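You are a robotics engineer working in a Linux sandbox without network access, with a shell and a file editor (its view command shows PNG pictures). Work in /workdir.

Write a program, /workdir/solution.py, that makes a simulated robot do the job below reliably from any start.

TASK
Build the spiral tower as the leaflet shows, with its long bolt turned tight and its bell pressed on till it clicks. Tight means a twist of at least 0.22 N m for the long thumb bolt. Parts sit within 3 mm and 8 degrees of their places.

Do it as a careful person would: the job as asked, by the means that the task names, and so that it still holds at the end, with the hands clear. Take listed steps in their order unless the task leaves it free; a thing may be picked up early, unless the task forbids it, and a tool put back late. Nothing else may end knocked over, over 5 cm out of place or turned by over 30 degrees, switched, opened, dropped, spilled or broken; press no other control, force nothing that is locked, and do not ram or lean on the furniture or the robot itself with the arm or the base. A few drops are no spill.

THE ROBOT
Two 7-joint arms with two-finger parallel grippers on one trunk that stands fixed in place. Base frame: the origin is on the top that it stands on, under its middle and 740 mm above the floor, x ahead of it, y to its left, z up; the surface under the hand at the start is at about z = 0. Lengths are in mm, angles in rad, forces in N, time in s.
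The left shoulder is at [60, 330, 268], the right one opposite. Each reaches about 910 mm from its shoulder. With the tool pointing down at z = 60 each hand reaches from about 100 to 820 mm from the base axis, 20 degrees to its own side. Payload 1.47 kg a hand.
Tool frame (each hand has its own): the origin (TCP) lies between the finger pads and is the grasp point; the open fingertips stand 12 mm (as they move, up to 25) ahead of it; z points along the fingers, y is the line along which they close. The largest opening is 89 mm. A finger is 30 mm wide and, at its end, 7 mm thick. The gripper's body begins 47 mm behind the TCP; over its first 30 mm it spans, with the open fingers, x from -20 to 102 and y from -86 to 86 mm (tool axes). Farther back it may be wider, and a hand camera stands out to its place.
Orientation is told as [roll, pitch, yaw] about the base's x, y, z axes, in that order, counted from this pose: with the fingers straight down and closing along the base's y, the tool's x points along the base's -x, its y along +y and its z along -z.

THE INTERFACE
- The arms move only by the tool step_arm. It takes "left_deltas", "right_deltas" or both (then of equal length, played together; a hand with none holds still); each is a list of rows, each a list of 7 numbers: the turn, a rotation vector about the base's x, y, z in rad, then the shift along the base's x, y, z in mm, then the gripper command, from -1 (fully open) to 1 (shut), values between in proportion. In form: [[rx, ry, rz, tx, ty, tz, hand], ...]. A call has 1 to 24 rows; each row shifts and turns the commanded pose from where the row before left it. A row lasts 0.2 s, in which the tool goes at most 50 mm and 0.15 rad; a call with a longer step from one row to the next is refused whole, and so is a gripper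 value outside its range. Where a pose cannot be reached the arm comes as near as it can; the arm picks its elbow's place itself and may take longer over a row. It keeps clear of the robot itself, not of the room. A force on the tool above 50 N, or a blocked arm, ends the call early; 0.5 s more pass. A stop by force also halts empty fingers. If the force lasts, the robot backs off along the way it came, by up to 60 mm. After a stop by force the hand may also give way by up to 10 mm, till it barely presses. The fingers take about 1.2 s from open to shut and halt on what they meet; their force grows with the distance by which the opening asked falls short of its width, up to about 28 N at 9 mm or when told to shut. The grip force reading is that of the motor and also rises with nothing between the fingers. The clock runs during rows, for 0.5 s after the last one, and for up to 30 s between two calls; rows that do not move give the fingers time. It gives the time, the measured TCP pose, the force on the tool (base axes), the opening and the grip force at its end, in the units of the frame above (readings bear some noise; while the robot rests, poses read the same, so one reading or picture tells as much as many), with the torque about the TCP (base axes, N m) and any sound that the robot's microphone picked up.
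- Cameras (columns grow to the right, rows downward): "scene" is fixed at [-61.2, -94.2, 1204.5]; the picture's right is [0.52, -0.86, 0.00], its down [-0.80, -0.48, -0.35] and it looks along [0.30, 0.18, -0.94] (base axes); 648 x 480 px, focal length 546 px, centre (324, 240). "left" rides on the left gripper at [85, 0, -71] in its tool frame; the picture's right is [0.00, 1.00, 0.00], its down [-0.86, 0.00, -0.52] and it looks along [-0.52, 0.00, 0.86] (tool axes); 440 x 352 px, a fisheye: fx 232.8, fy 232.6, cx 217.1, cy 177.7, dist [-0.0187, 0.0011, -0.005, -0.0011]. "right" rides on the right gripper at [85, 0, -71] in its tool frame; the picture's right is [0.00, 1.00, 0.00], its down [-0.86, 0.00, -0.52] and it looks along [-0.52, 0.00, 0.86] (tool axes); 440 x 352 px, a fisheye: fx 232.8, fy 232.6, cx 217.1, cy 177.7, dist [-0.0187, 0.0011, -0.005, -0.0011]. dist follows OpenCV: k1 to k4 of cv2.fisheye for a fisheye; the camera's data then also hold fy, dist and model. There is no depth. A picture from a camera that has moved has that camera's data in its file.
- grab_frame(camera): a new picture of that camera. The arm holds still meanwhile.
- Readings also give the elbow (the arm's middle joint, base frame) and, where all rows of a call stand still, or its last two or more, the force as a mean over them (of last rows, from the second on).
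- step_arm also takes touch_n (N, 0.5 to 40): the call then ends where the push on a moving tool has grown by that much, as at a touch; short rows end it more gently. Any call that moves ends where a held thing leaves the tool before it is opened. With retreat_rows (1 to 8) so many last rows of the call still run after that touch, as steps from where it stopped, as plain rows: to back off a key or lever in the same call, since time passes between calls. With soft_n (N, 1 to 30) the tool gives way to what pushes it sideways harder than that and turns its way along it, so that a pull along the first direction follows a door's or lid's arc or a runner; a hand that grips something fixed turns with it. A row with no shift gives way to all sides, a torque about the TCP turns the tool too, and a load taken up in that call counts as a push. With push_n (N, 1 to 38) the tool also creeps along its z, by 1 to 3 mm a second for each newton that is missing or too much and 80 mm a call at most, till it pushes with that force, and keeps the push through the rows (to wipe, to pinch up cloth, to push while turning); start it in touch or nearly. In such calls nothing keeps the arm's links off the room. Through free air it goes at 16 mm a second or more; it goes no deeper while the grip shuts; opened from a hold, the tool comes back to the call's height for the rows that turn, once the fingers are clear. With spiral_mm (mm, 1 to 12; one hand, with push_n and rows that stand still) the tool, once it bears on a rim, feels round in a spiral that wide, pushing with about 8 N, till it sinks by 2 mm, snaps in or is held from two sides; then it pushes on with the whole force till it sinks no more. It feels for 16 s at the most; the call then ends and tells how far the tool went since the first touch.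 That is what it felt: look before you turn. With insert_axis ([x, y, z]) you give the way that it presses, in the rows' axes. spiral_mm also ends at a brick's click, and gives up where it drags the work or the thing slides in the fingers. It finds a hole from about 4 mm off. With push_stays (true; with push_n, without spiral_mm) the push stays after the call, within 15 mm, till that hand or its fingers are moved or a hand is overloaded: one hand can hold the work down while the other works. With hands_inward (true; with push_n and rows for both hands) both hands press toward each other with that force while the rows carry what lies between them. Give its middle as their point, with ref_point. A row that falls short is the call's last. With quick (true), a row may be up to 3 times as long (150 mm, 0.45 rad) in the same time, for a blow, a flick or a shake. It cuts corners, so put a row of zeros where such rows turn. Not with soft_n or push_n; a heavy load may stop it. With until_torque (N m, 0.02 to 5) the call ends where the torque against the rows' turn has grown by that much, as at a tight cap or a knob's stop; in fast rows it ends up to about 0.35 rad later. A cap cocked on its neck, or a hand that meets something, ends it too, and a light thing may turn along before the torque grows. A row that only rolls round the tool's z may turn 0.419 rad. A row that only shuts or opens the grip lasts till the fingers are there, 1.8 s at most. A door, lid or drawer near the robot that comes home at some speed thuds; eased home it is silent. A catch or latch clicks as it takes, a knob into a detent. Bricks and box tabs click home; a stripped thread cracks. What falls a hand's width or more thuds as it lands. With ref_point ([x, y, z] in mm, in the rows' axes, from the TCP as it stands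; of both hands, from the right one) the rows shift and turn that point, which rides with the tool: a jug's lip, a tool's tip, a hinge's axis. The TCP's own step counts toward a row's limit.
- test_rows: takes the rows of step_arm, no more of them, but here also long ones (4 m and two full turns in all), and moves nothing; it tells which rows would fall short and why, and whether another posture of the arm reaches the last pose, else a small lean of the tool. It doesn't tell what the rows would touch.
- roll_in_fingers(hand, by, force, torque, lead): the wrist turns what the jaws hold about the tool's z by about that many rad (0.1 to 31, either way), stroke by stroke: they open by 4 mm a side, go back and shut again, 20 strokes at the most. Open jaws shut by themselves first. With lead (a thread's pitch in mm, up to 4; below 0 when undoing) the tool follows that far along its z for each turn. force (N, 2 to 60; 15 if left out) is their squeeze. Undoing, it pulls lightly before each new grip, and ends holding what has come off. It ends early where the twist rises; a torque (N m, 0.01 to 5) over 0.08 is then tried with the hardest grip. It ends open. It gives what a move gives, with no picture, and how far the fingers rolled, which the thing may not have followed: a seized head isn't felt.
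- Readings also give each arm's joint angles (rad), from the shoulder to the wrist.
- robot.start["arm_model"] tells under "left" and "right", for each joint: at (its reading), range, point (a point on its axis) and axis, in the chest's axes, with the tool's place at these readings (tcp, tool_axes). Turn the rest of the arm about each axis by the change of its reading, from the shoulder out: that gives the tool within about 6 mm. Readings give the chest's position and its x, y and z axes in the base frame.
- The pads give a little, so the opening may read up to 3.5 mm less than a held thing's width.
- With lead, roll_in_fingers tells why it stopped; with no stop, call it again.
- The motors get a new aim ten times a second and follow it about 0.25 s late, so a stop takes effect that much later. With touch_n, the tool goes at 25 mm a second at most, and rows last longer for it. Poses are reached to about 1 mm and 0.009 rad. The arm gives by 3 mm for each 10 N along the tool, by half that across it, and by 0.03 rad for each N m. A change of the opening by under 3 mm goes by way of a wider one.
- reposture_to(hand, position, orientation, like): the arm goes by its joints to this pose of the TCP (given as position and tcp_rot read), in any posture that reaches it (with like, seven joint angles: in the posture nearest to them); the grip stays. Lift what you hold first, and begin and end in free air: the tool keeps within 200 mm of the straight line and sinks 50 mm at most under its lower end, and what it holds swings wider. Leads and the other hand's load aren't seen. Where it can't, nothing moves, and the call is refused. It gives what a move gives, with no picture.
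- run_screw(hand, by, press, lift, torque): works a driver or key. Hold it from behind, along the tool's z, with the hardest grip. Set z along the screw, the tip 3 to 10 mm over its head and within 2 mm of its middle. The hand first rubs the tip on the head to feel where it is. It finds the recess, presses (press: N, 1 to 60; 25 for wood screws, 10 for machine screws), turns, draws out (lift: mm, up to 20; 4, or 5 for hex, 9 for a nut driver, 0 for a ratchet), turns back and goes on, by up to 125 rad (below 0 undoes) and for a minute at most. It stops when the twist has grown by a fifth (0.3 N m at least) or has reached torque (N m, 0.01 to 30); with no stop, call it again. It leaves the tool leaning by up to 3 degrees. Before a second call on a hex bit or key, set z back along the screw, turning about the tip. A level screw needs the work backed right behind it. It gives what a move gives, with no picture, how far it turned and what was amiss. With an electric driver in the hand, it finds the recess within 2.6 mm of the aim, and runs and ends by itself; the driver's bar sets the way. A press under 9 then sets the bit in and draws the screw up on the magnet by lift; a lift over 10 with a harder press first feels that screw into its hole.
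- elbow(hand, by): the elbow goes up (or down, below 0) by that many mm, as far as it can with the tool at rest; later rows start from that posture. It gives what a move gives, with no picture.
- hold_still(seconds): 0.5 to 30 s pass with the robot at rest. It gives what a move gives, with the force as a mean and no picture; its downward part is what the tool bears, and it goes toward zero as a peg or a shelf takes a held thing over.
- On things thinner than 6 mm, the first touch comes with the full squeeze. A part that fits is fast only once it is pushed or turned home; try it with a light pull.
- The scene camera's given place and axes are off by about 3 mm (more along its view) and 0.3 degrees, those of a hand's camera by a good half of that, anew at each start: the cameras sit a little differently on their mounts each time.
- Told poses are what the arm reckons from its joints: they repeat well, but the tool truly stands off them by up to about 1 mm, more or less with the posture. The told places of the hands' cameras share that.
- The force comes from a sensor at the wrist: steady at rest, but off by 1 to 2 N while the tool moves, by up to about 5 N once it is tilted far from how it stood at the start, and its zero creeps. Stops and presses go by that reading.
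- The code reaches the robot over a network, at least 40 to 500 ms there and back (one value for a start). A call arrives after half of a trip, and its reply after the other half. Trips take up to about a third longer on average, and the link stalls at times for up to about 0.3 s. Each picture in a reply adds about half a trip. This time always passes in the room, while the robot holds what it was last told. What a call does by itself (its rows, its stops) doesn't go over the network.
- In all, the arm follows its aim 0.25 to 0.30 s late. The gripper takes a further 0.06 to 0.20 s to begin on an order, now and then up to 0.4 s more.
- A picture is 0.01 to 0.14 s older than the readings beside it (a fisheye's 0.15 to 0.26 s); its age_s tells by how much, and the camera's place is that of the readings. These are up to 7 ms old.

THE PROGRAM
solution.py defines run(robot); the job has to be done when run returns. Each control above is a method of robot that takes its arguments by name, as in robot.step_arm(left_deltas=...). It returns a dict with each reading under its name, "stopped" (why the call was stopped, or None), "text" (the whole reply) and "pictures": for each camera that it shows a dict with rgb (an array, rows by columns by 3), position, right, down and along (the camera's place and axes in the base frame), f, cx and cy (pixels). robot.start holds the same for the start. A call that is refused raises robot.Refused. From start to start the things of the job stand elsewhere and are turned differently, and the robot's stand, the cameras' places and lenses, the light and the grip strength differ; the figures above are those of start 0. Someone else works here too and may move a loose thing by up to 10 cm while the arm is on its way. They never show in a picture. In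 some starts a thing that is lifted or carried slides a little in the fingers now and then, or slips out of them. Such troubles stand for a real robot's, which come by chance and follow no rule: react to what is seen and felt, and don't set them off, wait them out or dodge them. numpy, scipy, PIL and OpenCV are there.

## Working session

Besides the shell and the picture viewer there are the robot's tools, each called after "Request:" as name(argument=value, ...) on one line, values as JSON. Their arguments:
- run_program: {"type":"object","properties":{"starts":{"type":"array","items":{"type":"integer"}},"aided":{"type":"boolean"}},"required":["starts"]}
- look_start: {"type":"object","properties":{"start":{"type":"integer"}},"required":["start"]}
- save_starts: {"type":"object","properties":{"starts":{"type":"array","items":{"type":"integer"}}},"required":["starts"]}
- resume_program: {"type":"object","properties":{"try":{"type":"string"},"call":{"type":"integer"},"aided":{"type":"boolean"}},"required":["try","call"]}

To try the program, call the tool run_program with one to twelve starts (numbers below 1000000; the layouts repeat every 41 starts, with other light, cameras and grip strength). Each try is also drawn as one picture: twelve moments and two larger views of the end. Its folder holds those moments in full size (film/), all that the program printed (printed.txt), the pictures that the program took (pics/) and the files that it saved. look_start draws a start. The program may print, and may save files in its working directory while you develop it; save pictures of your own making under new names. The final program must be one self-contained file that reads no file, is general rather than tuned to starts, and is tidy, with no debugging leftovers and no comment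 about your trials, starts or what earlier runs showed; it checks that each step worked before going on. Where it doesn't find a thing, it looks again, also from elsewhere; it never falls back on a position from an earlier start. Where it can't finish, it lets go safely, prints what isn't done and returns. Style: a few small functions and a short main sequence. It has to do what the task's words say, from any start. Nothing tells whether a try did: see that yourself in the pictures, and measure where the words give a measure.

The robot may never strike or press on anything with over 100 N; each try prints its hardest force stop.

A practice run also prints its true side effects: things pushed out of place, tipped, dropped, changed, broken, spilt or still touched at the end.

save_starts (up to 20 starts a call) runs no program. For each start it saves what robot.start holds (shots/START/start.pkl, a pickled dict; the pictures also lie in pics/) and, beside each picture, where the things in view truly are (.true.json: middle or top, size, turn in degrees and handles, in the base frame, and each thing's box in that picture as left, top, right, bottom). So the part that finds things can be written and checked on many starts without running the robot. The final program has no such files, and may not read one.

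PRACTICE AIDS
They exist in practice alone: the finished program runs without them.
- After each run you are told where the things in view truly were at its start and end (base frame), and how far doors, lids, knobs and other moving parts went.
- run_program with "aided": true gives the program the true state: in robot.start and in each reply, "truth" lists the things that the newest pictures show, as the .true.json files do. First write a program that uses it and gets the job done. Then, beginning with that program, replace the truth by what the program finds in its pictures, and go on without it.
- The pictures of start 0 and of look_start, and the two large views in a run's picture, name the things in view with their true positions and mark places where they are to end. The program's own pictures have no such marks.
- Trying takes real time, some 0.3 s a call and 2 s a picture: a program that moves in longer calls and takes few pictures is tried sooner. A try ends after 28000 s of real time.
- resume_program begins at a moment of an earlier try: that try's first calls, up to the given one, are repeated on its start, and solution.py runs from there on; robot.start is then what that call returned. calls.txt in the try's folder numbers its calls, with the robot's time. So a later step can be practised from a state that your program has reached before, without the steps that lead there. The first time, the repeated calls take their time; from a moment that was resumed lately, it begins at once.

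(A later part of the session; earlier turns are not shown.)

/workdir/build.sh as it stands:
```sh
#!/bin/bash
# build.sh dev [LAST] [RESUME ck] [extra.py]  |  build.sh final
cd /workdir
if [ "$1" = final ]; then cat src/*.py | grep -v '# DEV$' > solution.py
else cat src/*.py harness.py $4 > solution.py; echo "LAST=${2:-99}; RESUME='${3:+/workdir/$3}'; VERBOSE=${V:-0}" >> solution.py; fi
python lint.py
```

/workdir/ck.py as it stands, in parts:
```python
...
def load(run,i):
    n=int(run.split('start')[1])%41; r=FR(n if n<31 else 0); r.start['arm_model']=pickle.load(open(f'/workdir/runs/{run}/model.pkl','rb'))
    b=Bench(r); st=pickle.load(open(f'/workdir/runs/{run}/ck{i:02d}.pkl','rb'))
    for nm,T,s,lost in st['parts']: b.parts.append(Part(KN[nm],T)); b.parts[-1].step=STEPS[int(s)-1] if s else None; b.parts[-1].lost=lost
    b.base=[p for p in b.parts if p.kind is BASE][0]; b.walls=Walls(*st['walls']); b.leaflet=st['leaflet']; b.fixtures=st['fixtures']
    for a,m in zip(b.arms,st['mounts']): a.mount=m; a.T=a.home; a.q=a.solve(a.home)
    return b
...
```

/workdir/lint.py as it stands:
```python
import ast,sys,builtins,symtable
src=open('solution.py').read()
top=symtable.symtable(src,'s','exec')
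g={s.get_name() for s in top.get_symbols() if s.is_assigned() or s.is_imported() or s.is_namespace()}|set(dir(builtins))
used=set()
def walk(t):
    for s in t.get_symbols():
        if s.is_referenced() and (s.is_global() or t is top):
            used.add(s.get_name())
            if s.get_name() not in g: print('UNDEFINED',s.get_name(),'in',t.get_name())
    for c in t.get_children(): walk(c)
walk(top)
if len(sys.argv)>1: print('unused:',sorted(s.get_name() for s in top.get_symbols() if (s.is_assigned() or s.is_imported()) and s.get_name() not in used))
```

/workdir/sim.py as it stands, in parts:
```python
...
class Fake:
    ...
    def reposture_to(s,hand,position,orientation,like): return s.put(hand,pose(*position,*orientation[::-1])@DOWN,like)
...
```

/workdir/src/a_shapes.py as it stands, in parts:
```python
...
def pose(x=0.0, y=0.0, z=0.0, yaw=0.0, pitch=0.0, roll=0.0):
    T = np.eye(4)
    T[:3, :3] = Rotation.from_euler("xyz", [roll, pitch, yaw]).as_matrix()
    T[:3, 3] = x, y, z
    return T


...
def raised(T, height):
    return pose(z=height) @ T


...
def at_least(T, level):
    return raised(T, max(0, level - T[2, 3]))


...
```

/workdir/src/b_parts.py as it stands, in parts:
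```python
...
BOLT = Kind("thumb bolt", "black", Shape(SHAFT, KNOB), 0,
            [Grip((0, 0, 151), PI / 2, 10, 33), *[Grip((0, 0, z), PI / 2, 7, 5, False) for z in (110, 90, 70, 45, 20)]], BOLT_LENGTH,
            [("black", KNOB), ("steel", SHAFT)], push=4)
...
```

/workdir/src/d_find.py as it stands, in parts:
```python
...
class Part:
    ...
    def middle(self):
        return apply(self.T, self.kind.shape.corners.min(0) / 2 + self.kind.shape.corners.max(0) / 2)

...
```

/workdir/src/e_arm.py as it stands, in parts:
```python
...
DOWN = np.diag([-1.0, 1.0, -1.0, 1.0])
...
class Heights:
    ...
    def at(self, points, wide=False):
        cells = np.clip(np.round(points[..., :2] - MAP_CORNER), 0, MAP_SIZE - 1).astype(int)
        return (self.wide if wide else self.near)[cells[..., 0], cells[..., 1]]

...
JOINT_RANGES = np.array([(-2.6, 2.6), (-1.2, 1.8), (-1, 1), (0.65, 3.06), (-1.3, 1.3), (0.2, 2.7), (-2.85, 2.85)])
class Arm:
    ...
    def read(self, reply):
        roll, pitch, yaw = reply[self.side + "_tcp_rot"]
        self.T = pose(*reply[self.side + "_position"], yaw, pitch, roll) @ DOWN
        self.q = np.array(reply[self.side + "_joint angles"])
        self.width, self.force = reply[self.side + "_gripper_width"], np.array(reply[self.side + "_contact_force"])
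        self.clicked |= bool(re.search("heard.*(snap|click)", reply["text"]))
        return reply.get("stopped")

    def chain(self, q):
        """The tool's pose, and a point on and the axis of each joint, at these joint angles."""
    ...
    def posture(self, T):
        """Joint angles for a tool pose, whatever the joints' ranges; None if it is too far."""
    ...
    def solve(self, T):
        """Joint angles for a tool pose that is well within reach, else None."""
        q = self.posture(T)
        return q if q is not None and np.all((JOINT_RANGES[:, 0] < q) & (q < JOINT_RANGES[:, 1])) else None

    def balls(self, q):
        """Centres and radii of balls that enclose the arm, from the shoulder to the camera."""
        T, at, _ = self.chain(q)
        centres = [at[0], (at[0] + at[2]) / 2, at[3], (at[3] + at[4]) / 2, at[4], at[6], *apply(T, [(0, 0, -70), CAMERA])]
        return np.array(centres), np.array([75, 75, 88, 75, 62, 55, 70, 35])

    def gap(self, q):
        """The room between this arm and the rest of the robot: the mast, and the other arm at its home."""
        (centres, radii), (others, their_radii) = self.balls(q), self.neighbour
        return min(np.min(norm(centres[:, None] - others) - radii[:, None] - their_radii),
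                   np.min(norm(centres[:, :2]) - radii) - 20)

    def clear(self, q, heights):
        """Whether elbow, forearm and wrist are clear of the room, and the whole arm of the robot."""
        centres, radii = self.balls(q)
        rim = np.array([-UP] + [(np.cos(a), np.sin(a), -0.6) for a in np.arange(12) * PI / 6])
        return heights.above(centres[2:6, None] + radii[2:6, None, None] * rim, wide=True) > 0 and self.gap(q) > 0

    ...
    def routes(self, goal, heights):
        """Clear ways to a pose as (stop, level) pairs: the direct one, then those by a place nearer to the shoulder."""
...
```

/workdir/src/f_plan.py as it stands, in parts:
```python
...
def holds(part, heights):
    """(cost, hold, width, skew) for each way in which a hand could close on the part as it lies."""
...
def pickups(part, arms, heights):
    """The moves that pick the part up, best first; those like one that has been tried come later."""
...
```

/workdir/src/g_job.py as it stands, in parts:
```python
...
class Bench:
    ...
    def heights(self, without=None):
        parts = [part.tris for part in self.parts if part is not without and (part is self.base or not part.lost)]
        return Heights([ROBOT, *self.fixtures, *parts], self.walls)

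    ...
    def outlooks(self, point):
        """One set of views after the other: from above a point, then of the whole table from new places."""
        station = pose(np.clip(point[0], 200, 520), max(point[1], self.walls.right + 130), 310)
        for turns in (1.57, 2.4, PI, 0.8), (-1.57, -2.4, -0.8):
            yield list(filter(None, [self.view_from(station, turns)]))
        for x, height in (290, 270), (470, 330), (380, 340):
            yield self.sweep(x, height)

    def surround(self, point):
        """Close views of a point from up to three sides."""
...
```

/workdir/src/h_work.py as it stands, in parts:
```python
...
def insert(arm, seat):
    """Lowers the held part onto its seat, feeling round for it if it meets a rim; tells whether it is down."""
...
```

View /workdir/runs/024_start28/film.png

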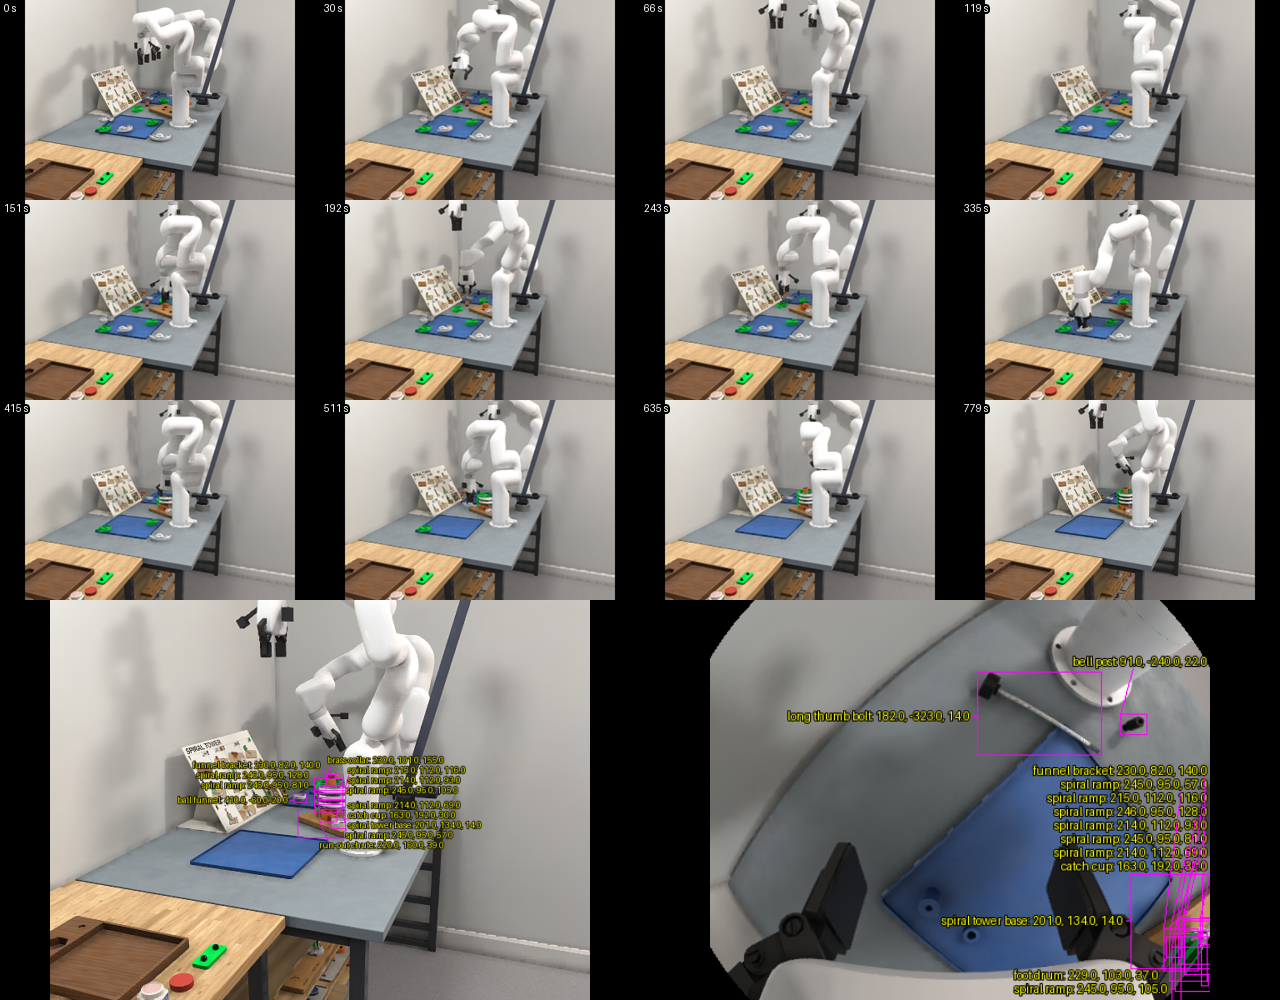

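```bash
cd /workdir; sed -n '414,424p' runs/024_start28/calls.txt; ls runs/024_start28/pics | tail -5; cat > tmp/u8.py <<'EOF'
import sys; sys.path.insert(0,'/workdir')
from ck import *
import kv
b=load('024_start28',12); p=[p for p in b.parts if p.kind is BOLT][0]
p.lost=True
def go(arm,goal):
    h=b.heights()
    for stop,level in next(arm.routes(goal,h)):
        q0,q1=arm.q,arm.solve(at_least(stop,level))
        print(arm.side,'level',level,'goal',goal[:3,3],goal[:3,2]); print(q0,q1)
        for q in np.linspace(q0,q1,7):
            print(arm.balls(q)[0][2:].round().astype(int).tolist(), round(arm.gap(q)))
        arm.T=stop; arm.q=arm.solve(stop)
b.go=go; b.look=lambda a:1
for a in b.arms: a.grip=lambda o:None
o=b.outlooks(p.middle); print(next(o)); print(next(o))
p.T=pose(182-p.middle[0],-324-p.middle[1])@p.T
b.surround(p.middle)
EOF
OMP_NUM_THREADS=1 python tmp/u8.py
```

```text
414 630.0 s step_arm
415 630.1 s grab_frame
416 633.1 s reposture_to
417 634.7 s step_arm
418 635.5 s step_arm
419 635.6 s grab_frame
420 638.9 s reposture_to
421 643.3 s reposture_to
422 646.4 s reposture_to
423 648.9 s reposture_to
424 649.8 s step_arm
519_left.png
522_left.json
522_left.png
527_right.json
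527_right.png
[]
left level 205.40112433265386 goal [ 225.36 -298.9   205.4 ] [-0.36 -0.37 -0.86]
[-0.   -0.42  0.    1.46 -0.    2.1  -0.  ] [ 1.17  0.48  0.    1.57  0.62  0.96 -1.5 ]
[[-12, 330, 557], [116, 330, 677], [244, 330, 797], [320, 330, 700], [320, 330, 620], [405, 330, 621]] 222
[[32, 335, 564], [176, 307, 661], [320, 279, 758], [394, 252, 663], [394, 244, 584], [469, 205, 589]] 229
[[76, 324, 565], [224, 262, 636], [372, 201, 707], [438, 151, 616], [435, 135, 538], [486, 68, 550]] 224
[[111, 296, 559], [253, 202, 602], [395, 108, 646], [447, 39, 558], [438, 16, 482], [460, -63, 505]] 208
[[134, 256, 547], [258, 133, 561], [383, 10, 575], [421, -72, 491], [405, -100, 418], [398, -178, 451]] 136
[[141, 210, 528], [239, 65, 512], [337, -80, 497], [363, -169, 416], [340, -199, 346], [308, -267, 386]] 138
[[131, 162, 503], [197, 5, 459], [263, -151, 414], [279, -244, 334], [250, -273, 265], [200, -325, 310]] 36
[1]
right level 104.79600467885261 goal [ 206.59 -297.02  104.8 ] [-0.35 -0.13 -0.93]
[-0.   -0.42  0.    1.46  0.    2.1  -0.  ] [ 0.26 -0.66  0.    2.95 -0.03  1.22 -1.93]
[[-12, -330, 557], [116, -330, 677], [244, -330, 797], [320, -330, 700], [320, -330, 620], [405, -330, 621]] 222
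[[-24, -334, 554], [127, -327, 644], [277, -320, 735], [347, -318, 634], [342, -319, 554], [421, -288, 550]] 227
[[-34, -338, 550], [131, -324, 608], [296, -309, 665], [359, -305, 559], [349, -306, 480], [412, -250, 472]] 232
[[-45, -344, 546], [128, -321, 568], [301, -298, 590], [357, -292, 480], [342, -295, 402], [380, -220, 393]] 239
[[-55, -350, 542], [118, -320, 527], [290, -289, 512], [339, -282, 399], [320, -287, 322], [328, -203, 315]] 240
[[-64, -358, 537], [100, -321, 486], [264, -284, 435], [306, -277, 319], [282, -284, 243], [260, -202, 243]] 240
[[-73, -366, 532], [76, -326, 447], [224, -286, 362], [258, -278, 244], [231, -288, 170], [182, -220, 180]] 230
right level 104.79600467885261 goal [ 206.59 -350.98  104.8 ] [-0.35  0.13 -0.93]
[ 0.26 -0.66  0.    2.95 -0.03  1.22 -1.93] [-0.21 -0.67  0.    2.96  0.05  1.23  1.97]
[[-73, -366, 532], [76, -326, 447], [224, -286, 362], [258, -278, 244], [231, -288, 170], [182, -220, 180]] 230
[[-76, -355, 532], [75, -327, 447], [227, -299, 362], [261, -294, 244], [233, -300, 170], [239, -216, 161]] 240
[[-78, -345, 531], [75, -328, 447], [228, -312, 362], [263, -309, 244], [234, -312, 170], [292, -256, 145]] 240
[[-79, -334, 531], [75, -330, 447], [228, -326, 362], [263, -324, 244], [234, -324, 170], [314, -324, 139]] 235
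[[-80, -322, 531], [74, -331, 446], [228, -339, 362], [263, -340, 244], [234, -336, 170], [292, -393, 145]] 224
[[-80, -311, 530], [73, -332, 446], [226, -352, 362], [261, -355, 244], [233, -348, 170], [239, -432, 161]] 213
[[-78, -300, 530], [72, -333, 446], [223, -366, 362], [258, -370, 244], [231, -360, 170], [182, -429, 180]] 202
left level 109.79252051637813 goal [ 200.83 -324.    109.79] [-0.01  0.   -1.  ]
[ 1.17  0.48  0.    1.57  0.62  0.96 -1.5 ] [1.36 0.82 0.   1.18 0.01 1.14 1.35]
[[131, 162, 503], [197, 5, 459], [263, -151, 414], [279, -244, 334], [250, -273, 265], [200, -325, 310]] 36
[[130, 148, 492], [192, -11, 449], [253, -170, 406], [267, -260, 323], [240, -283, 251], [214, -356, 286]] 42
[[129, 134, 481], [185, -27, 439], [242, -188, 398], [254, -275, 311], [231, -293, 236], [234, -375, 257]] 33
[[126, 121, 469], [178, -42, 429], [230, -205, 388], [241, -288, 298], [223, -301, 222], [255, -380, 228]] 26
[[123, 108, 457], [170, -56, 417], [216, -221, 378], [228, -301, 286], [215, -309, 207], [274, -370, 205]] 23
[[119, 97, 443], [160, -70, 406], [202, -236, 368], [215, -313, 273], [208, -317, 193], [286, -350, 189]] 21
[[113, 86, 430], [150, -82, 393], [187, -250, 357], [202, -324, 260], [202, -324, 180], [287, -324, 180]] 13
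```

```bash
cd /workdir; cat tmp/x2.py | head -30; cat > tmp/x3.py <<'EOF'

def run(robot):
    b = Bench(robot); a = b.arms[1]; np.set_printoptions(precision=2, suppress=True, linewidth=200)
    def goq(q):
        T = a.chain(np.array(q))[0]
        r = robot.reposture_to(hand='right', position=T[:3, 3].tolist(), like=list(map(float, q)), orientation=Rotation.from_matrix((T @ DOWN)[:3, :3]).as_euler("xyz").tolist())
        s = a.read(r); _, at, ax = a.chain(a.q)
        print(s and s[22:80], a.q, 'elbow', at[3].round(), ax[3], 'wrist', at[4].round())
        return s
    for base in ([0, -0.66, 0, 2.95, 0, 1.22, -1.9], [0, -1.0, 0, 2.6, 0, 1.5, 0]):
        for q1 in (0, .1, .16, .22, .28, .34):
            if goq([q1] + base[1:]): break
        goq(base)
        robot.grab_frame(camera='scene')
    base = [0, 0.0, 0, 1.5, 0, 1.6, 0]
    for q1 in (0, -.15, -.2, -.25, -.3, -.35, -.4):
        if goq([q1] + base[1:]): break
    robot.grab_frame(camera='scene')
EOF
./build.sh dev 99 "" tmp/x3.py
```

```text
def run(robot):
    _S['log'] = open('log.txt', 'w'); _S['t0'] = time.time()
    b = Bench(robot); l, a = b.arms; A, B = pickle.load(open('/workdir/tmp/AB.pkl', 'rb')); qs = []
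    l.reposture(l.home)
    a.reposture(raised(A, 110)); qs.append(a.q); a.move(raised(A, 45)); qs.append(a.q)
    a.move(raised(A, 180)); qs.append(a.q); t = robot.hold_still(seconds=.5)['time_s']
    a.reposture(B); qs.append(a.q); note(robot.hold_still(seconds=.5)['time_s'] - t)
    for q in qs: note(q)
    pickle.dump(qs, open('qs.pkl', 'wb'))
```

Request:
run_program(starts=[28], aided=true)

```text
start 28: the program ran to its end; ended at 20 s after 15 calls; force stops 1, the hardest at 63 N; side effects: none; picture: runs/026_start28/film.png
truly, at the start (base frame, mm): spiral tower base middle [201.0, 134.0, 14.0], turned 151.0 degrees; foot drum middle [119.0, -94.0, 15.0], turned -78.0 degrees; catch cup middle [307.0, -258.0, 12.0], turned -180.0 degrees; run-out chute middle [386.0, 46.0, 17.0], turned 103.0 degrees; spiral ramp middle [219.0, 378.0, 15.0], turned 2.0 degrees; spiral ramp middle [316.0, 522.0, 15.0], turned -4.0 degrees; spiral ramp middle [300.0, -71.0, 15.0], turned -155.0 degrees; spiral ramp middle [494.0, 415.0, 12.0], turned 77.0 degrees; spiral ramp middle [426.0, 561.0, 15.0], turned 22.0 degrees; spiral ramp middle [98.0, 559.0, 11.0], turned -54.0 degrees; spiral ramp middle [408.0, 163.0, 11.0], turned -172.0 degrees; funnel bracket middle [544.0, -273.0, 11.0], turned 26.0 degrees; brass collar middle [188.0, -175.0, 8.0], turned 143.0 degrees; ball funnel middle [410.0, -60.0, 20.0], turned -90.0 degrees; bell post middle [91.0, -240.0, 22.0], turned 62.0 degrees; long thumb bolt middle [182.0, -323.0, 14.0], turned 18.0 degrees
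truly, at the end (base frame, mm): spiral tower base middle [201.0, 134.0, 14.0], turned 151.0 degrees; foot drum middle [119.0, -94.0, 15.0], turned -78.0 degrees; catch cup middle [307.0, -258.0, 12.0], turned -180.0 degrees; run-out chute middle [386.0, 46.0, 17.0], turned 103.0 degrees; spiral ramp middle [219.0, 378.0, 15.0], turned 2.0 degrees; spiral ramp middle [316.0, 522.0, 15.0], turned -4.0 degrees; spiral ramp middle [300.0, -71.0, 15.0], turned -155.0 degrees; spiral ramp middle [494.0, 415.0, 12.0], turned 77.0 degrees; spiral ramp middle [426.0, 561.0, 15.0], turned 22.0 degrees; spiral ramp middle [98.0, 559.0, 11.0], turned -54.0 degrees; spiral ramp middle [408.0, 163.0, 11.0], turned -172.0 degrees; funnel bracket middle [544.0, -273.0, 11.0], turned 26.0 degrees; brass collar middle [188.0, -175.0, 8.0], turned 143.0 degrees; ball funnel middle [410.0, -60.0, 20.0], turned -90.0 degrees; bell post middle [91.0, -240.0, 22.0], turned 62.0 degrees; long thumb bolt middle [182.0, -323.0, 14.0], turned 18.0 degrees
the arm was blocked (forearm on something outside); the co [ 0.62 -0.37 -0.08  2.21 -0.02  1.35 -2.43] elbow [  17. -366.  560.] [-0.52  0.86  0.03] wrist [ 317. -185.  544.]
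None [ 0.01 -0.66 -0.02  2.95 -0.01  1.22 -1.9 ] elbow [ -78. -333.  532.] [-0.    1.    0.01] wrist [ 231. -331.  364.]
None [-0.   -0.99  0.    2.6   0.    1.5   0.  ] elbow [-157. -329.  472.] [ 0.  1. -0.] wrist [ 188. -329.  538.]
None [ 0.1 -1.   0.   2.6  0.   1.5 -0. ] elbow [-157. -351.  471.] [-0.1   0.99 -0.  ] wrist [ 186. -317.  538.]
None [ 0.16 -1.    0.    2.6   0.    1.5   0.  ] elbow [-155. -364.  471.] [-0.16  0.99 -0.  ] wrist [ 185. -309.  538.]
the arm was blocked (forearm on something outside); the co [ 0.1  -1.    0.05  2.6   0.04  1.5  -0.05] elbow [-158. -349.  470.] [-0.13  0.99 -0.05] wrist [ 183. -302.  538.]
None [ 0.  -1.  -0.   2.6 -0.   1.5 -0. ] elbow [-159. -331.  470.] [-0.  1.  0.] wrist [ 186. -330.  537.]
None [ 0.   0.  -0.   1.5  0.   1.6  0. ] elbow [ 113. -330.  561.] [0. 1. 0.] wrist [ 449. -330.  663.]
None [-0.07  0.   -0.07  1.5  -0.    1.6   0.  ] elbow [ 113. -338.  561.] [ 0.14  0.99 -0.  ] wrist [ 445. -386.  663.]
None [-0.08  0.   -0.08  1.5  -0.03  1.6   0.02] elbow [ 112. -338.  561.] [ 0.15  0.99 -0.  ] wrist [ 445. -390.  661.]
None [-0.07  0.   -0.07  1.5  -0.07  1.59  0.04] elbow [ 113. -338.  561.] [ 0.14  0.99 -0.  ] wrist [ 446. -385.  660.]
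the force on the tool passed its limit at 63 N (the readin [-0.06  0.01 -0.07  1.5  -0.11  1.6   0.05] elbow [ 114. -337.  561.] [ 0.12  0.99 -0.  ] wrist [ 448. -378.  661.]
```

```bash
cd /workdir; cat > tmp/u9.py <<'EOF'
import sys; sys.path.insert(0,'/workdir')
from ck import *
b=load('024_start28',12); p=[p for p in b.parts if p.kind is BOLT][0]
h=b.heights(); c=b.heights(without=p)
for cost,hold,w,sk in holds(p,h):
    T=p.T@hold; out=[]
    for a in b.arms:
        for z in (0,70):
            P=raised(T,z); q=a.posture(P)
            if q is None: out.append('far'); continue
            bad=np.flatnonzero(~((JOINT_RANGES[:,0]<q)&(q<JOINT_RANGES[:,1])))
            out.append(('J',bad.tolist(),q[bad].round(2).tolist()) if len(bad) else 'ok' if a.clear(q,h) else 'gap%d'%a.gap(q))
    print(round(cost,1),w,T[:3,3].round(),T[:3,2].round(1),T[:3,0].round(1),out)
print(len(pickups(p,b.arms,h)))
EOF
OMP_NUM_THREADS=1 python tmp/u9.py | cut -c1-190 | head -70; python - <<'EOF'
import pickle
m=pickle.load(open('/workdir/runs/024_start28/model.pkl','rb')); print(m['right']['range']); print(m['left']['axis'][3],m['right']['axis'][3])
EOF
```

```text
1.3 33 [ 199. -384.   30.] [ 0. -0. -1.] [-0.4  0.9 -0. ] ['far', 'far', ('J', [3], [3.38]), ('J', [1, 3], [-1.37, 3.25])]
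3.8 5 [ 191. -362.   30.] [ 0. -0. -1.] [ 0.4 -0.9  0. ] ['gap-11', 'ok', ('J', [1, 3], [-1.37, 3.46]), ('J', [1, 3], [-1.55, 3.29])]
3.8 5 [ 189. -357.   30.] [-0.1  0.2 -1. ] [-0.3  0.9  0.2] ['far', 'far', ('J', [3], [3.34]), ('J', [1, 3], [-1.27, 3.21])]
3.8 5 [ 191. -362.   30.] [ 0. -0. -1.] [-0.4  0.9 -0. ] [('J', [6], [-2.97]), ('J', [6], [-2.97]), ('J', [1, 3], [-1.37, 3.46]), ('J', [1, 3], [-1.55, 3.29])]
0
[[-3.05433, 3.05433], [-2.02458, 2.05949], [-3.05433, 3.05433], [-0.05236, 3.15905], [-3.05433, 3.05433], [-1.65806, 3.10669], [-3.05433, 3.05433]]
[0.6824, 0.6599, -0.3143] [-0.6042, 0.7943, 0.0626]
```

```bash
cd /workdir; cat sim.py; cat fall.py; cat dev.py | head -40
```

```text
"""offline planner test: a kinematic robot with perfect sight. sim.py [starts]"""
from dev import *
import dev, kv, traceback
G=dev.__dict__; LOG=[]
def nt(*a,keep=None): LOG.append(a)
G['note']=nt
class Fake:
    class Refused(Exception): pass
    def __init__(s,n):
        s.start=pickle.load(open(f'/workdir/shots/{n}/start.pkl','rb')); s.st=dict(s.start); s.calls=0
        s.arms={k:Arm(s,k) for k in ('left','right')}; s.held={}
    def put(s,side,T,q=None):
        a=s.arms[side]; a.T=T; q=a.solve(T) if q is None else q
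        if q is not None: a.q=np.array(q)
        s.st[side+'_position']=T[:3,3].copy(); s.st[side+'_tcp_rot']=Rotation.from_matrix((T@DOWN)[:3,:3]).as_euler('xyz'); s.st[side+'_joint angles']=a.q; s.calls+=1
        return dict(s.st)
    def step_arm(s,left_deltas=None,right_deltas=None,**k):
        side='left' if left_deltas else 'right'; T=s.arms[side].T
        for r in left_deltas or right_deltas: T=nudged(T,np.r_[r[3:6],r[:3]])
        s.st[side+'_gripper_width']=max((1-r[6])*44.5,s.held.get(side,0)); return s.put(side,T)
    def reposture_to(s,hand,position,orientation,like): return s.put(hand,pose(*position,*orientation[::-1])@DOWN,like)
    def roll_in_fingers(s,hand,**k): return dict(s.st,stopped='torque asked')
KT={'spiral tower base':BASE,'foot drum':DRUM,'catch cup':CUP,'run-out chute':CHUTE,'funnel bracket':BRACKET,'brass collar':COLLAR,'ball funnel':FUNNEL,'bell post':POST,'long thumb bolt':BOLT,'brass bell':BELL}
def scene(b,n):
    ramps=[GREEN,WHITE]*4
    for t in TRUTH[n]:
        k=ramps.pop(0) if t['name']=='spiral ramp' and len(ramps)>1 else KT.get(t['name'])
        if k is None: continue
        R=pose(yaw=np.radians(t['yaw']))
        if k is BOLT: R=pose(yaw=np.radians(t['yaw']-90))@pose(pitch=np.radians(85))@pose(yaw=PI)
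        mid=(k.shape.corners.min(0)+k.shape.corners.max(0))/2; T=pose(*t['centre'][:2])@R@pose(*-mid)
        T=raised(T,(4 if t['foot_top_z'][0]>2 or t['tilt'] else 0)-apply(T,k.shape.corners)[:,2].min())
        b.parts.append(Part(k,T))
    b.base=[p for p in b.parts if p.kind is BASE][0]; P=np.concatenate([p.tris.reshape(-1,3) for p in b.parts])
    right=border([Plan(View(b.robot.start['pictures']['right'],b.arms[1],[hand_tris(b.arms[1].T,89),ROBOT]))],1,-440,-1000); right=right or -470; y=b.base.middle[1]+20
    near=P[abs(P[:,1]-y)<205]; x=np.clip(near[:,0].max()+5,480,540)
    for dy in (0,-20,20,-40,40,-60,60,-90,90):
        near=P[abs(P[:,1]-y-dy)<205]
        if near[:,0].max()<545: y+=dy; x=np.clip(near[:,0].max()+5,480,545); break
    b.walls=Walls(right,right+1245,max(P[:,0].max()+25,670)); b.fixtures=[apply(pose(x,y),LEAFLET)]
def test(n,ckp=None):
    r=Fake(n if not ckp else int(n.split('start')[1])%41); b=Bench(r); LOG.clear(); out=[]
    if ckp:
        import ck; o=ck.load(n,0); b.parts,b.base,b.walls,b.fixtures=o.parts,o.base,o.walls,o.fixtures
    else: scene(b,n)
    def pick_(bench,move,part):
        arm=move.arm; arm.move(part.T@move.hold); r.held[arm.side]=move.width; arm.grip(0); part.tried.append(move)
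        arm.load,part.origin,part.held,part.width=part,part.T,inv(move.hold),arm.width
        tilt=np.degrees(np.arccos(-arm.T[2,2].clip(-1,1)))
        if not move.seats or (tilt>5 and part.kind is not BOLT): out.append(f'{"" if move.seats else "~"}{part.kind.name.split()[-1]}{move.width:.0f}/{tilt:.0f}')
    def release_(arm,*a,real=G['_release']): r.held[arm.side]=0; real(arm,*a)
    def insert_(arm,seat): arm.move(seat@inv(arm.load.held)); return True
    G.update(pick=pick_,release=release_,insert=insert_,thread=insert_,sight_load=lambda b,a:(None,False),aim=lambda b,a,rec,place:b.base.T@place,is_seated=lambda *a:True)
    b.locate=lambda a,p,s:1; b.look=lambda a:None; b.track_base=lambda v:None
    t0=time.time()
    for i,step in enumerate(STEPS):
        if not any(p.kind is step[0] and not p.step for p in b.parts): continue
        try:
            for a in b.arms: a.barred=[]
            G['fit'](b,step)
            if step[0] is BOLT: G['tighten'](b)
            if any(a.barred for a in b.arms): out.append('BARRED%d'%i); print([l for l in LOG if l[0]=='NoWay'][-1:])
        except Exception as e:
            p=[p for p in b.parts if p.kind is step[0] and not p.step]; p=min(p,key=lambda p:norm(p.middle-b.base.middle)) if p else b.base
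            print([l for l in LOG if l[0]=='NoWay'][-1:]); out.append(f'FAIL {i} {step[0].name} {p.middle[:2].round()} {e!r}')
            if not isinstance(e,Trouble): traceback.print_exc()
            if p is not b.base: p.T,p.step,p.lost=b.base.T@step[2],step,False
            for a in b.arms: a.load=None; r.held[a.side]=0; a.read(r.put(a.side,a.home))
    print(n,f'{time.time()-t0:.0f}s',*out,flush=True); return b
G['_release']=G['release']
if __name__=='__main__':
    for n in sys.argv[1:] or map(str,range(31)): test(int(n)) if n.isdigit() else test(n,True)
"""offline: can the planner set right every kind from every resting pose?"""
from ck import *
import time
rng=np.random.default_rng(int(sys.argv[1]) if len(sys.argv)>1 else 0)
def settle(kind,T):
    # crude toppling: nearest resting pose
    if 1:
        d=T[2,:3]; P=kind.shape.corners-kind.shape.centre
        for it in range(300):
            C=d+rng.normal(size=(20,3))*.02; C[0]=d; C/=norm(C)[:,None]; d=C[(-(C@P.T).min(1)).argmin()]
        if kind.turns!=1: d=np.array([norm(d[:2]),0,d[2]])
        r=max(resting_poses(kind),key=lambda r:r[2,:3]@d)
    return pose(*Part(kind,T).middle[:2],0,rng.uniform(-PI,PI))@r
for run in sys.argv[2:] or ['019_start7']:
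  for si in eval(os.environ.get('SI','(0,1,2,3,10,11,12,13,14,15)')):
    step=STEPS[si]; kind=step.kind
    b=load(run,min(si+(si>12),7 if run=='019_start7' else 99))
    part=[p for p in b.parts if p.kind is kind and not p.step][0]
    for ri,r in enumerate(resting_poses(kind)):
        if (kind,ri) in ((GREEN,2),(GREEN,3),(BRACKET,4)): continue
        if ri==0 or kind in(COLLAR,) or (kind in (POST,BOLT) and ri>1): continue
        h=b.heights(without=part); part.T=pose(rng.uniform(200,500),rng.uniform(-400,400),0,rng.uniform(-PI,PI))@r
        P=[pl for pl in itertools.islice(free_places(part,pose(yaw=rng.uniform(-PI,PI))@r,h),300)]; part.T=P[rng.integers(len(P))]
        out=[]; t0=time.time(); at=part.middle[:2].round()
        for k in range(5):
            m=next_move(part,b.base.T@step.place,b.arms,b.heights(),h)
            if m is None: out.append('NONE'); break
            a,c=(np.degrees(np.arccos(-T[2,2].clip(-1,1)))*np.sign(T[2,0]) for T in (part.T@m.hold,m.goal@m.hold))
            out.append(f'[{m.arm.side[0]} w{m.width:.0f} {a:.0f}>{c:.0f} '+('seat' if m.seats else f'tilt{np.degrees(np.arccos(m.goal[2,2].clip(-1,1))):.0f} z{apply(m.goal,kind.shape.corners)[:,2].min():.0f}')+']')
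            if m.seats: break
            part.T=m.goal if any(r[2,:3]@m.goal[2,:3]>.995 for r in resting_poses(kind)) else raised(settle(kind,m.goal),h.floor(m.goal[:3,3]))
        print(kind.name,ri,at,f'{time.time()-t0:.0f}s',*out,flush=True)
"""offline helpers: loads the sources and survey data"""
import pickle,glob,os,time,sys
for f in sorted(glob.glob('/workdir/src/*.py')): exec(compile(open(f).read(),f,'exec'))
import vlib
def note(*a,keep=None):
    if os.environ.get("DBG"): print(*a)
np.set_printoptions(precision=2,suppress=True,linewidth=170)
TRUTH=pickle.load(open('/workdir/truth.pkl','rb'))
def surveys():
    return {int(f.split('start')[1].split('/')[0]):[c for _,c,_,_ in pickle.load(open(f,'rb'))] for f in sorted(glob.glob('/workdir/runs/00[78]_*/survey.pkl'))}
NAMES={'base':'spiral tower base','chute':'run-out chute','green ramp':'spiral ramp','white ramp':'spiral ramp','thumb bolt':'long thumb bolt','funnel':'ball funnel','bell':'brass bell'}
def compare(parts,truth):
    out=[]
    for p in parts:
        ts=[t for t in truth if t['name']==NAMES.get(p.kind.name,p.kind.name)]
        if not ts: out.append(f'{p.kind.name[-6:]}({p.middle[0]:.0f},{p.middle[1]:.0f}) s{p.score:.2f}'); continue
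        t=min(ts,key=lambda t:norm(p.middle[:2]-t['centre'][:2])); e=norm(p.middle[:2]-t['centre'][:2])
        a=np.degrees(abs(wrap(heading(p.T)-np.radians(t['yaw'])))) if p.kind.turns==1 else 0
        if e>7 or a>7 or p.score<.3: out.append(f'{p.kind.name} e{e:.0f} a{a:.0f} s{p.score:.2f} t{t["tilt"]}')
    return out

import types
_View=View
def View_(c,M,hidden=()): return _View(c,types.SimpleNamespace(mount=M),hidden)
```

```bash
cd /workdir; grep -c 'head pan' runs/02[345]*/log.txt; grep -h 'head pan' runs/024_start23/log.txt | head -5 | cut -c1-200; grep -h 'heard: thud' runs/02[34]*/log.txt | cut -c1-200 | head -20; cat runs/025*/log.txt
```

```text
runs/023_start12/log.txt:0
runs/023_start13/log.txt:0
runs/023_start14/log.txt:0
runs/023_start15/log.txt:9
runs/023_start16/log.txt:0
runs/023_start17/log.txt:0
runs/023_start18/log.txt:5
runs/023_start19/log.txt:0
runs/024_start12/log.txt:0
runs/024_start17/log.txt:0
runs/024_start20/log.txt:0
runs/024_start21/log.txt:9
runs/024_start22/log.txt:0
runs/024_start23/log.txt:9
runs/024_start28/log.txt:0
runs/024_start7/log.txt:9
runs/025_start23/log.txt:0
1 4/4   > reposture_to ['head pan, tilt: [-0.072, 1.047]']
433 795/1300   > reposture_to ['head pan, tilt: [-0.072, 1.047]', 'heard: thud']
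434 796/1303   > step_arm ['head pan, tilt: [-0.072, 1.047]']
452 897/1505   > roll_in_fingers ['head pan, tilt: [-0.072, 1.047]', 'fingers rolled: 18.326', 'strokes: 7']
453 961/1680   > roll_in_fingers ['head pan, tilt: [-0.072, 1.047]', 'fingers rolled: 15.708', 'strokes: 6']
282 525/1161   > reposture_to ['heard: thud']
474 908/1651   > step_arm ['heard: thud']
557 959/1789   > step_arm ['heard: thud']
433 795/1300   > reposture_to ['head pan, tilt: [-0.072, 1.047]', 'heard: thud']
541 1194/2047   > step_arm ['head pan, tilt: [-0.072, 1.047]', 'heard: thud']
0 0/22 4.8
0 0/22 [-0.08  0.26  0.01  2.    0.3   1.51 -2.76]
0 0/22 [-0.08  0.38  0.02  2.05  0.32  1.36 -2.81]
0 0/22 [-0.1   0.17  0.03  1.91  0.3   1.69 -2.71]
0 0/22 [ 1.07  0.54  0.02  1.07 -0.57  2.1  -0.87]
```

```bash
cd /workdir; for f in runs/02[34]_*/log.txt; do awk -v f=$f '/=== step/{s=$5} $3=="aim" && $4<0.33 {print f, "s" s, $0}' $f; done | cut -c1-140; echo; cat runs/02[34]_*/log.txt | awk '$3=="aim"' | wc -l
```

```text
runs/023_start12/log.txt s5 342 651/1382 aim 0.02 560 [-0.06 -0.22 -0.14] #46
runs/023_start12/log.txt s7 460 879/1763 aim 0.21 627 [-0.28 -0.04  0.42] #69
runs/023_start12/log.txt s7 569 1114/2360 aim 0.29 728 [ 0.18 -0.08  0.56] #94
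runs/023_start13/log.txt s3 170 330/575 aim -0.1 25 [ 0.16 -0.09  0.01] #22
runs/023_start13/log.txt s9 418 821/1546 aim 0.27 146 [ 0.02  0.49 -0.1 ] #65
runs/023_start15/log.txt s12 633 1109/2360 aim 0.3 108 [-0.43 -0.4  -0.01] #106
runs/023_start15/log.txt s12 649 1128/2389 aim 0.32 103 [-0.83  0.13 -0.  ] #110
runs/023_start16/log.txt s3 172 261/416 aim 0.15 64 [ 0.35  0.49 -0.06] #21
runs/023_start16/log.txt s4 201 296/478 aim 0.32 184 [-0.04  0.19 -0.63] #26
runs/023_start16/log.txt s5 226 327/536 aim 0.26 146 [ 0.25 -0.03  0.08] #31
runs/023_start16/log.txt s6 270 389/650 aim 0.3 148 [0.22 0.13 0.47] #39
runs/023_start16/log.txt s12 510 735/1291 aim 0.16 101 [-0.03  0.93  0.  ] #84
runs/023_start18/log.txt s3 189 312/519 aim -0.08 46 [-0.04  0.16 -0.09] #25
runs/023_start18/log.txt s6 268 428/725 aim 0.23 166 [ 0.43 -0.12 -0.21] #40
runs/024_start20/log.txt s3 238 413/710 aim 0.19 70 [ 0.28 -0.38 -0.13] #30
runs/024_start20/log.txt s6 392 724/1304 aim 0.28 162 [-0.33 -0.22 -0.19] #58
runs/024_start21/log.txt s4 179 310/595 aim 0.26 161 [-0.34  0.28  0.25] #23
runs/024_start23/log.txt s3 173 339/595 aim 0.23 102 [ 0.04 -0.16 -0.08] #21
runs/024_start23/log.txt s12 435 796/1305 aim -0.04 129 [ 0.32  0.44 -0.  ] #69
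runs/024_start23/log.txt s15 522 1139/1962 aim -0.18 137 [ 0.07 -0.1   0.01] #84
runs/024_start23/log.txt s15 529 1162/2000 aim -0.17 144 [ 0.3  -0.18  0.1 ] #86
runs/024_start23/log.txt s15 535 1184/2034 aim -0.22 135 [-0.09 -0.26 -0.18] #88
runs/024_start23/log.txt s15 686 1657/2959 aim -0.18 143 [ 0.1  -0.15  0.03] #117
runs/024_start28/log.txt s3 169 306/616 aim -0.02 25 [ 0.18  0.18 -0.02] #22

213
```

```bash
cd /workdir; N=30 ./tr 024_start17; N=30 ./tr 024_start20;  N=30 ./tr 024_start22; N=30 ./tr 024_start12; N=30 ./tr 024_start7; N=30 ./tr 024_start21
```

```text
-- 024_start17
  s2 124 227s spiral [-1.54 -0.58  2.15 -0.01  0.02  0.01]
  s3 147 258s the fingers missed the green ramp
  s5 241 428s spiral [-0.01  0.55 -0.96 -0.01  0.   -0.01]
  s6 260 455s the white ramp has slid in the fingers
  s8 335 566s the fingers met something at the white ramp
  s8 359 637s the hand fell short
  s8 377 661s the white ramp has slid in the fingers
  s10 463 824s REFUSED reposture_to it found no way there; nothing moved
  s10 480 851s the funnel bracket has slid in the fingers
  s12 557 959s > step_arm ['heard: thud']
  s12 558 960s stopped (right hand): the held thing left the tool; the commanded pose i
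-- 024_start20
  s4 258 445s the fingers missed the white ramp
  s4 297 537s spiral [ 0.18  0.22  0.1  -0.02  0.   -0.01]
  s6 367 684s REFUSED reposture_to it found no way there; nothing moved
  s6 368 686s there is no clear way
  s7 416 760s REFUSED reposture_to it found no way there; nothing moved
  s7 417 764s there is no clear way
  s8 451 818s REFUSED reposture_to it found no way there; nothing moved
  s10 562 1082s spiral [ 2.98  3.47 -0.01  0.02  0.03  0.01]
  s12 631 1188s REFUSED reposture_to it found no way there; nothing moved
-- 024_start22
  s11 356 506s REFUSED reposture_to it found no way there; nothing moved
  s14 463 817s spiral [-0.46  1.07 -0.61 -0.01 -0.01 -0.  ]
-- 024_start12
  s0 74 160s spiral [-0.79  1.57  0.   -0.02 -0.02 -0.02]
-- 024_start7
  s11 373 636s > reposture_to ['head pan, tilt: [0.178, 1.077]', 'stopped (right hand): the hel
  s11 373 636s stopped (right hand): the held thing left the tool; the commanded pose i
-- 024_start21
  s9 323 534s > step_arm ['head pan, tilt: [-0.154, 1.1]', 'stopped in row 4 (left hand): the 
  s9 323 534s stopped in row 4 (left hand): the held thing left the tool; the commande
  s9 355 613s the fingers missed the green ramp
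```

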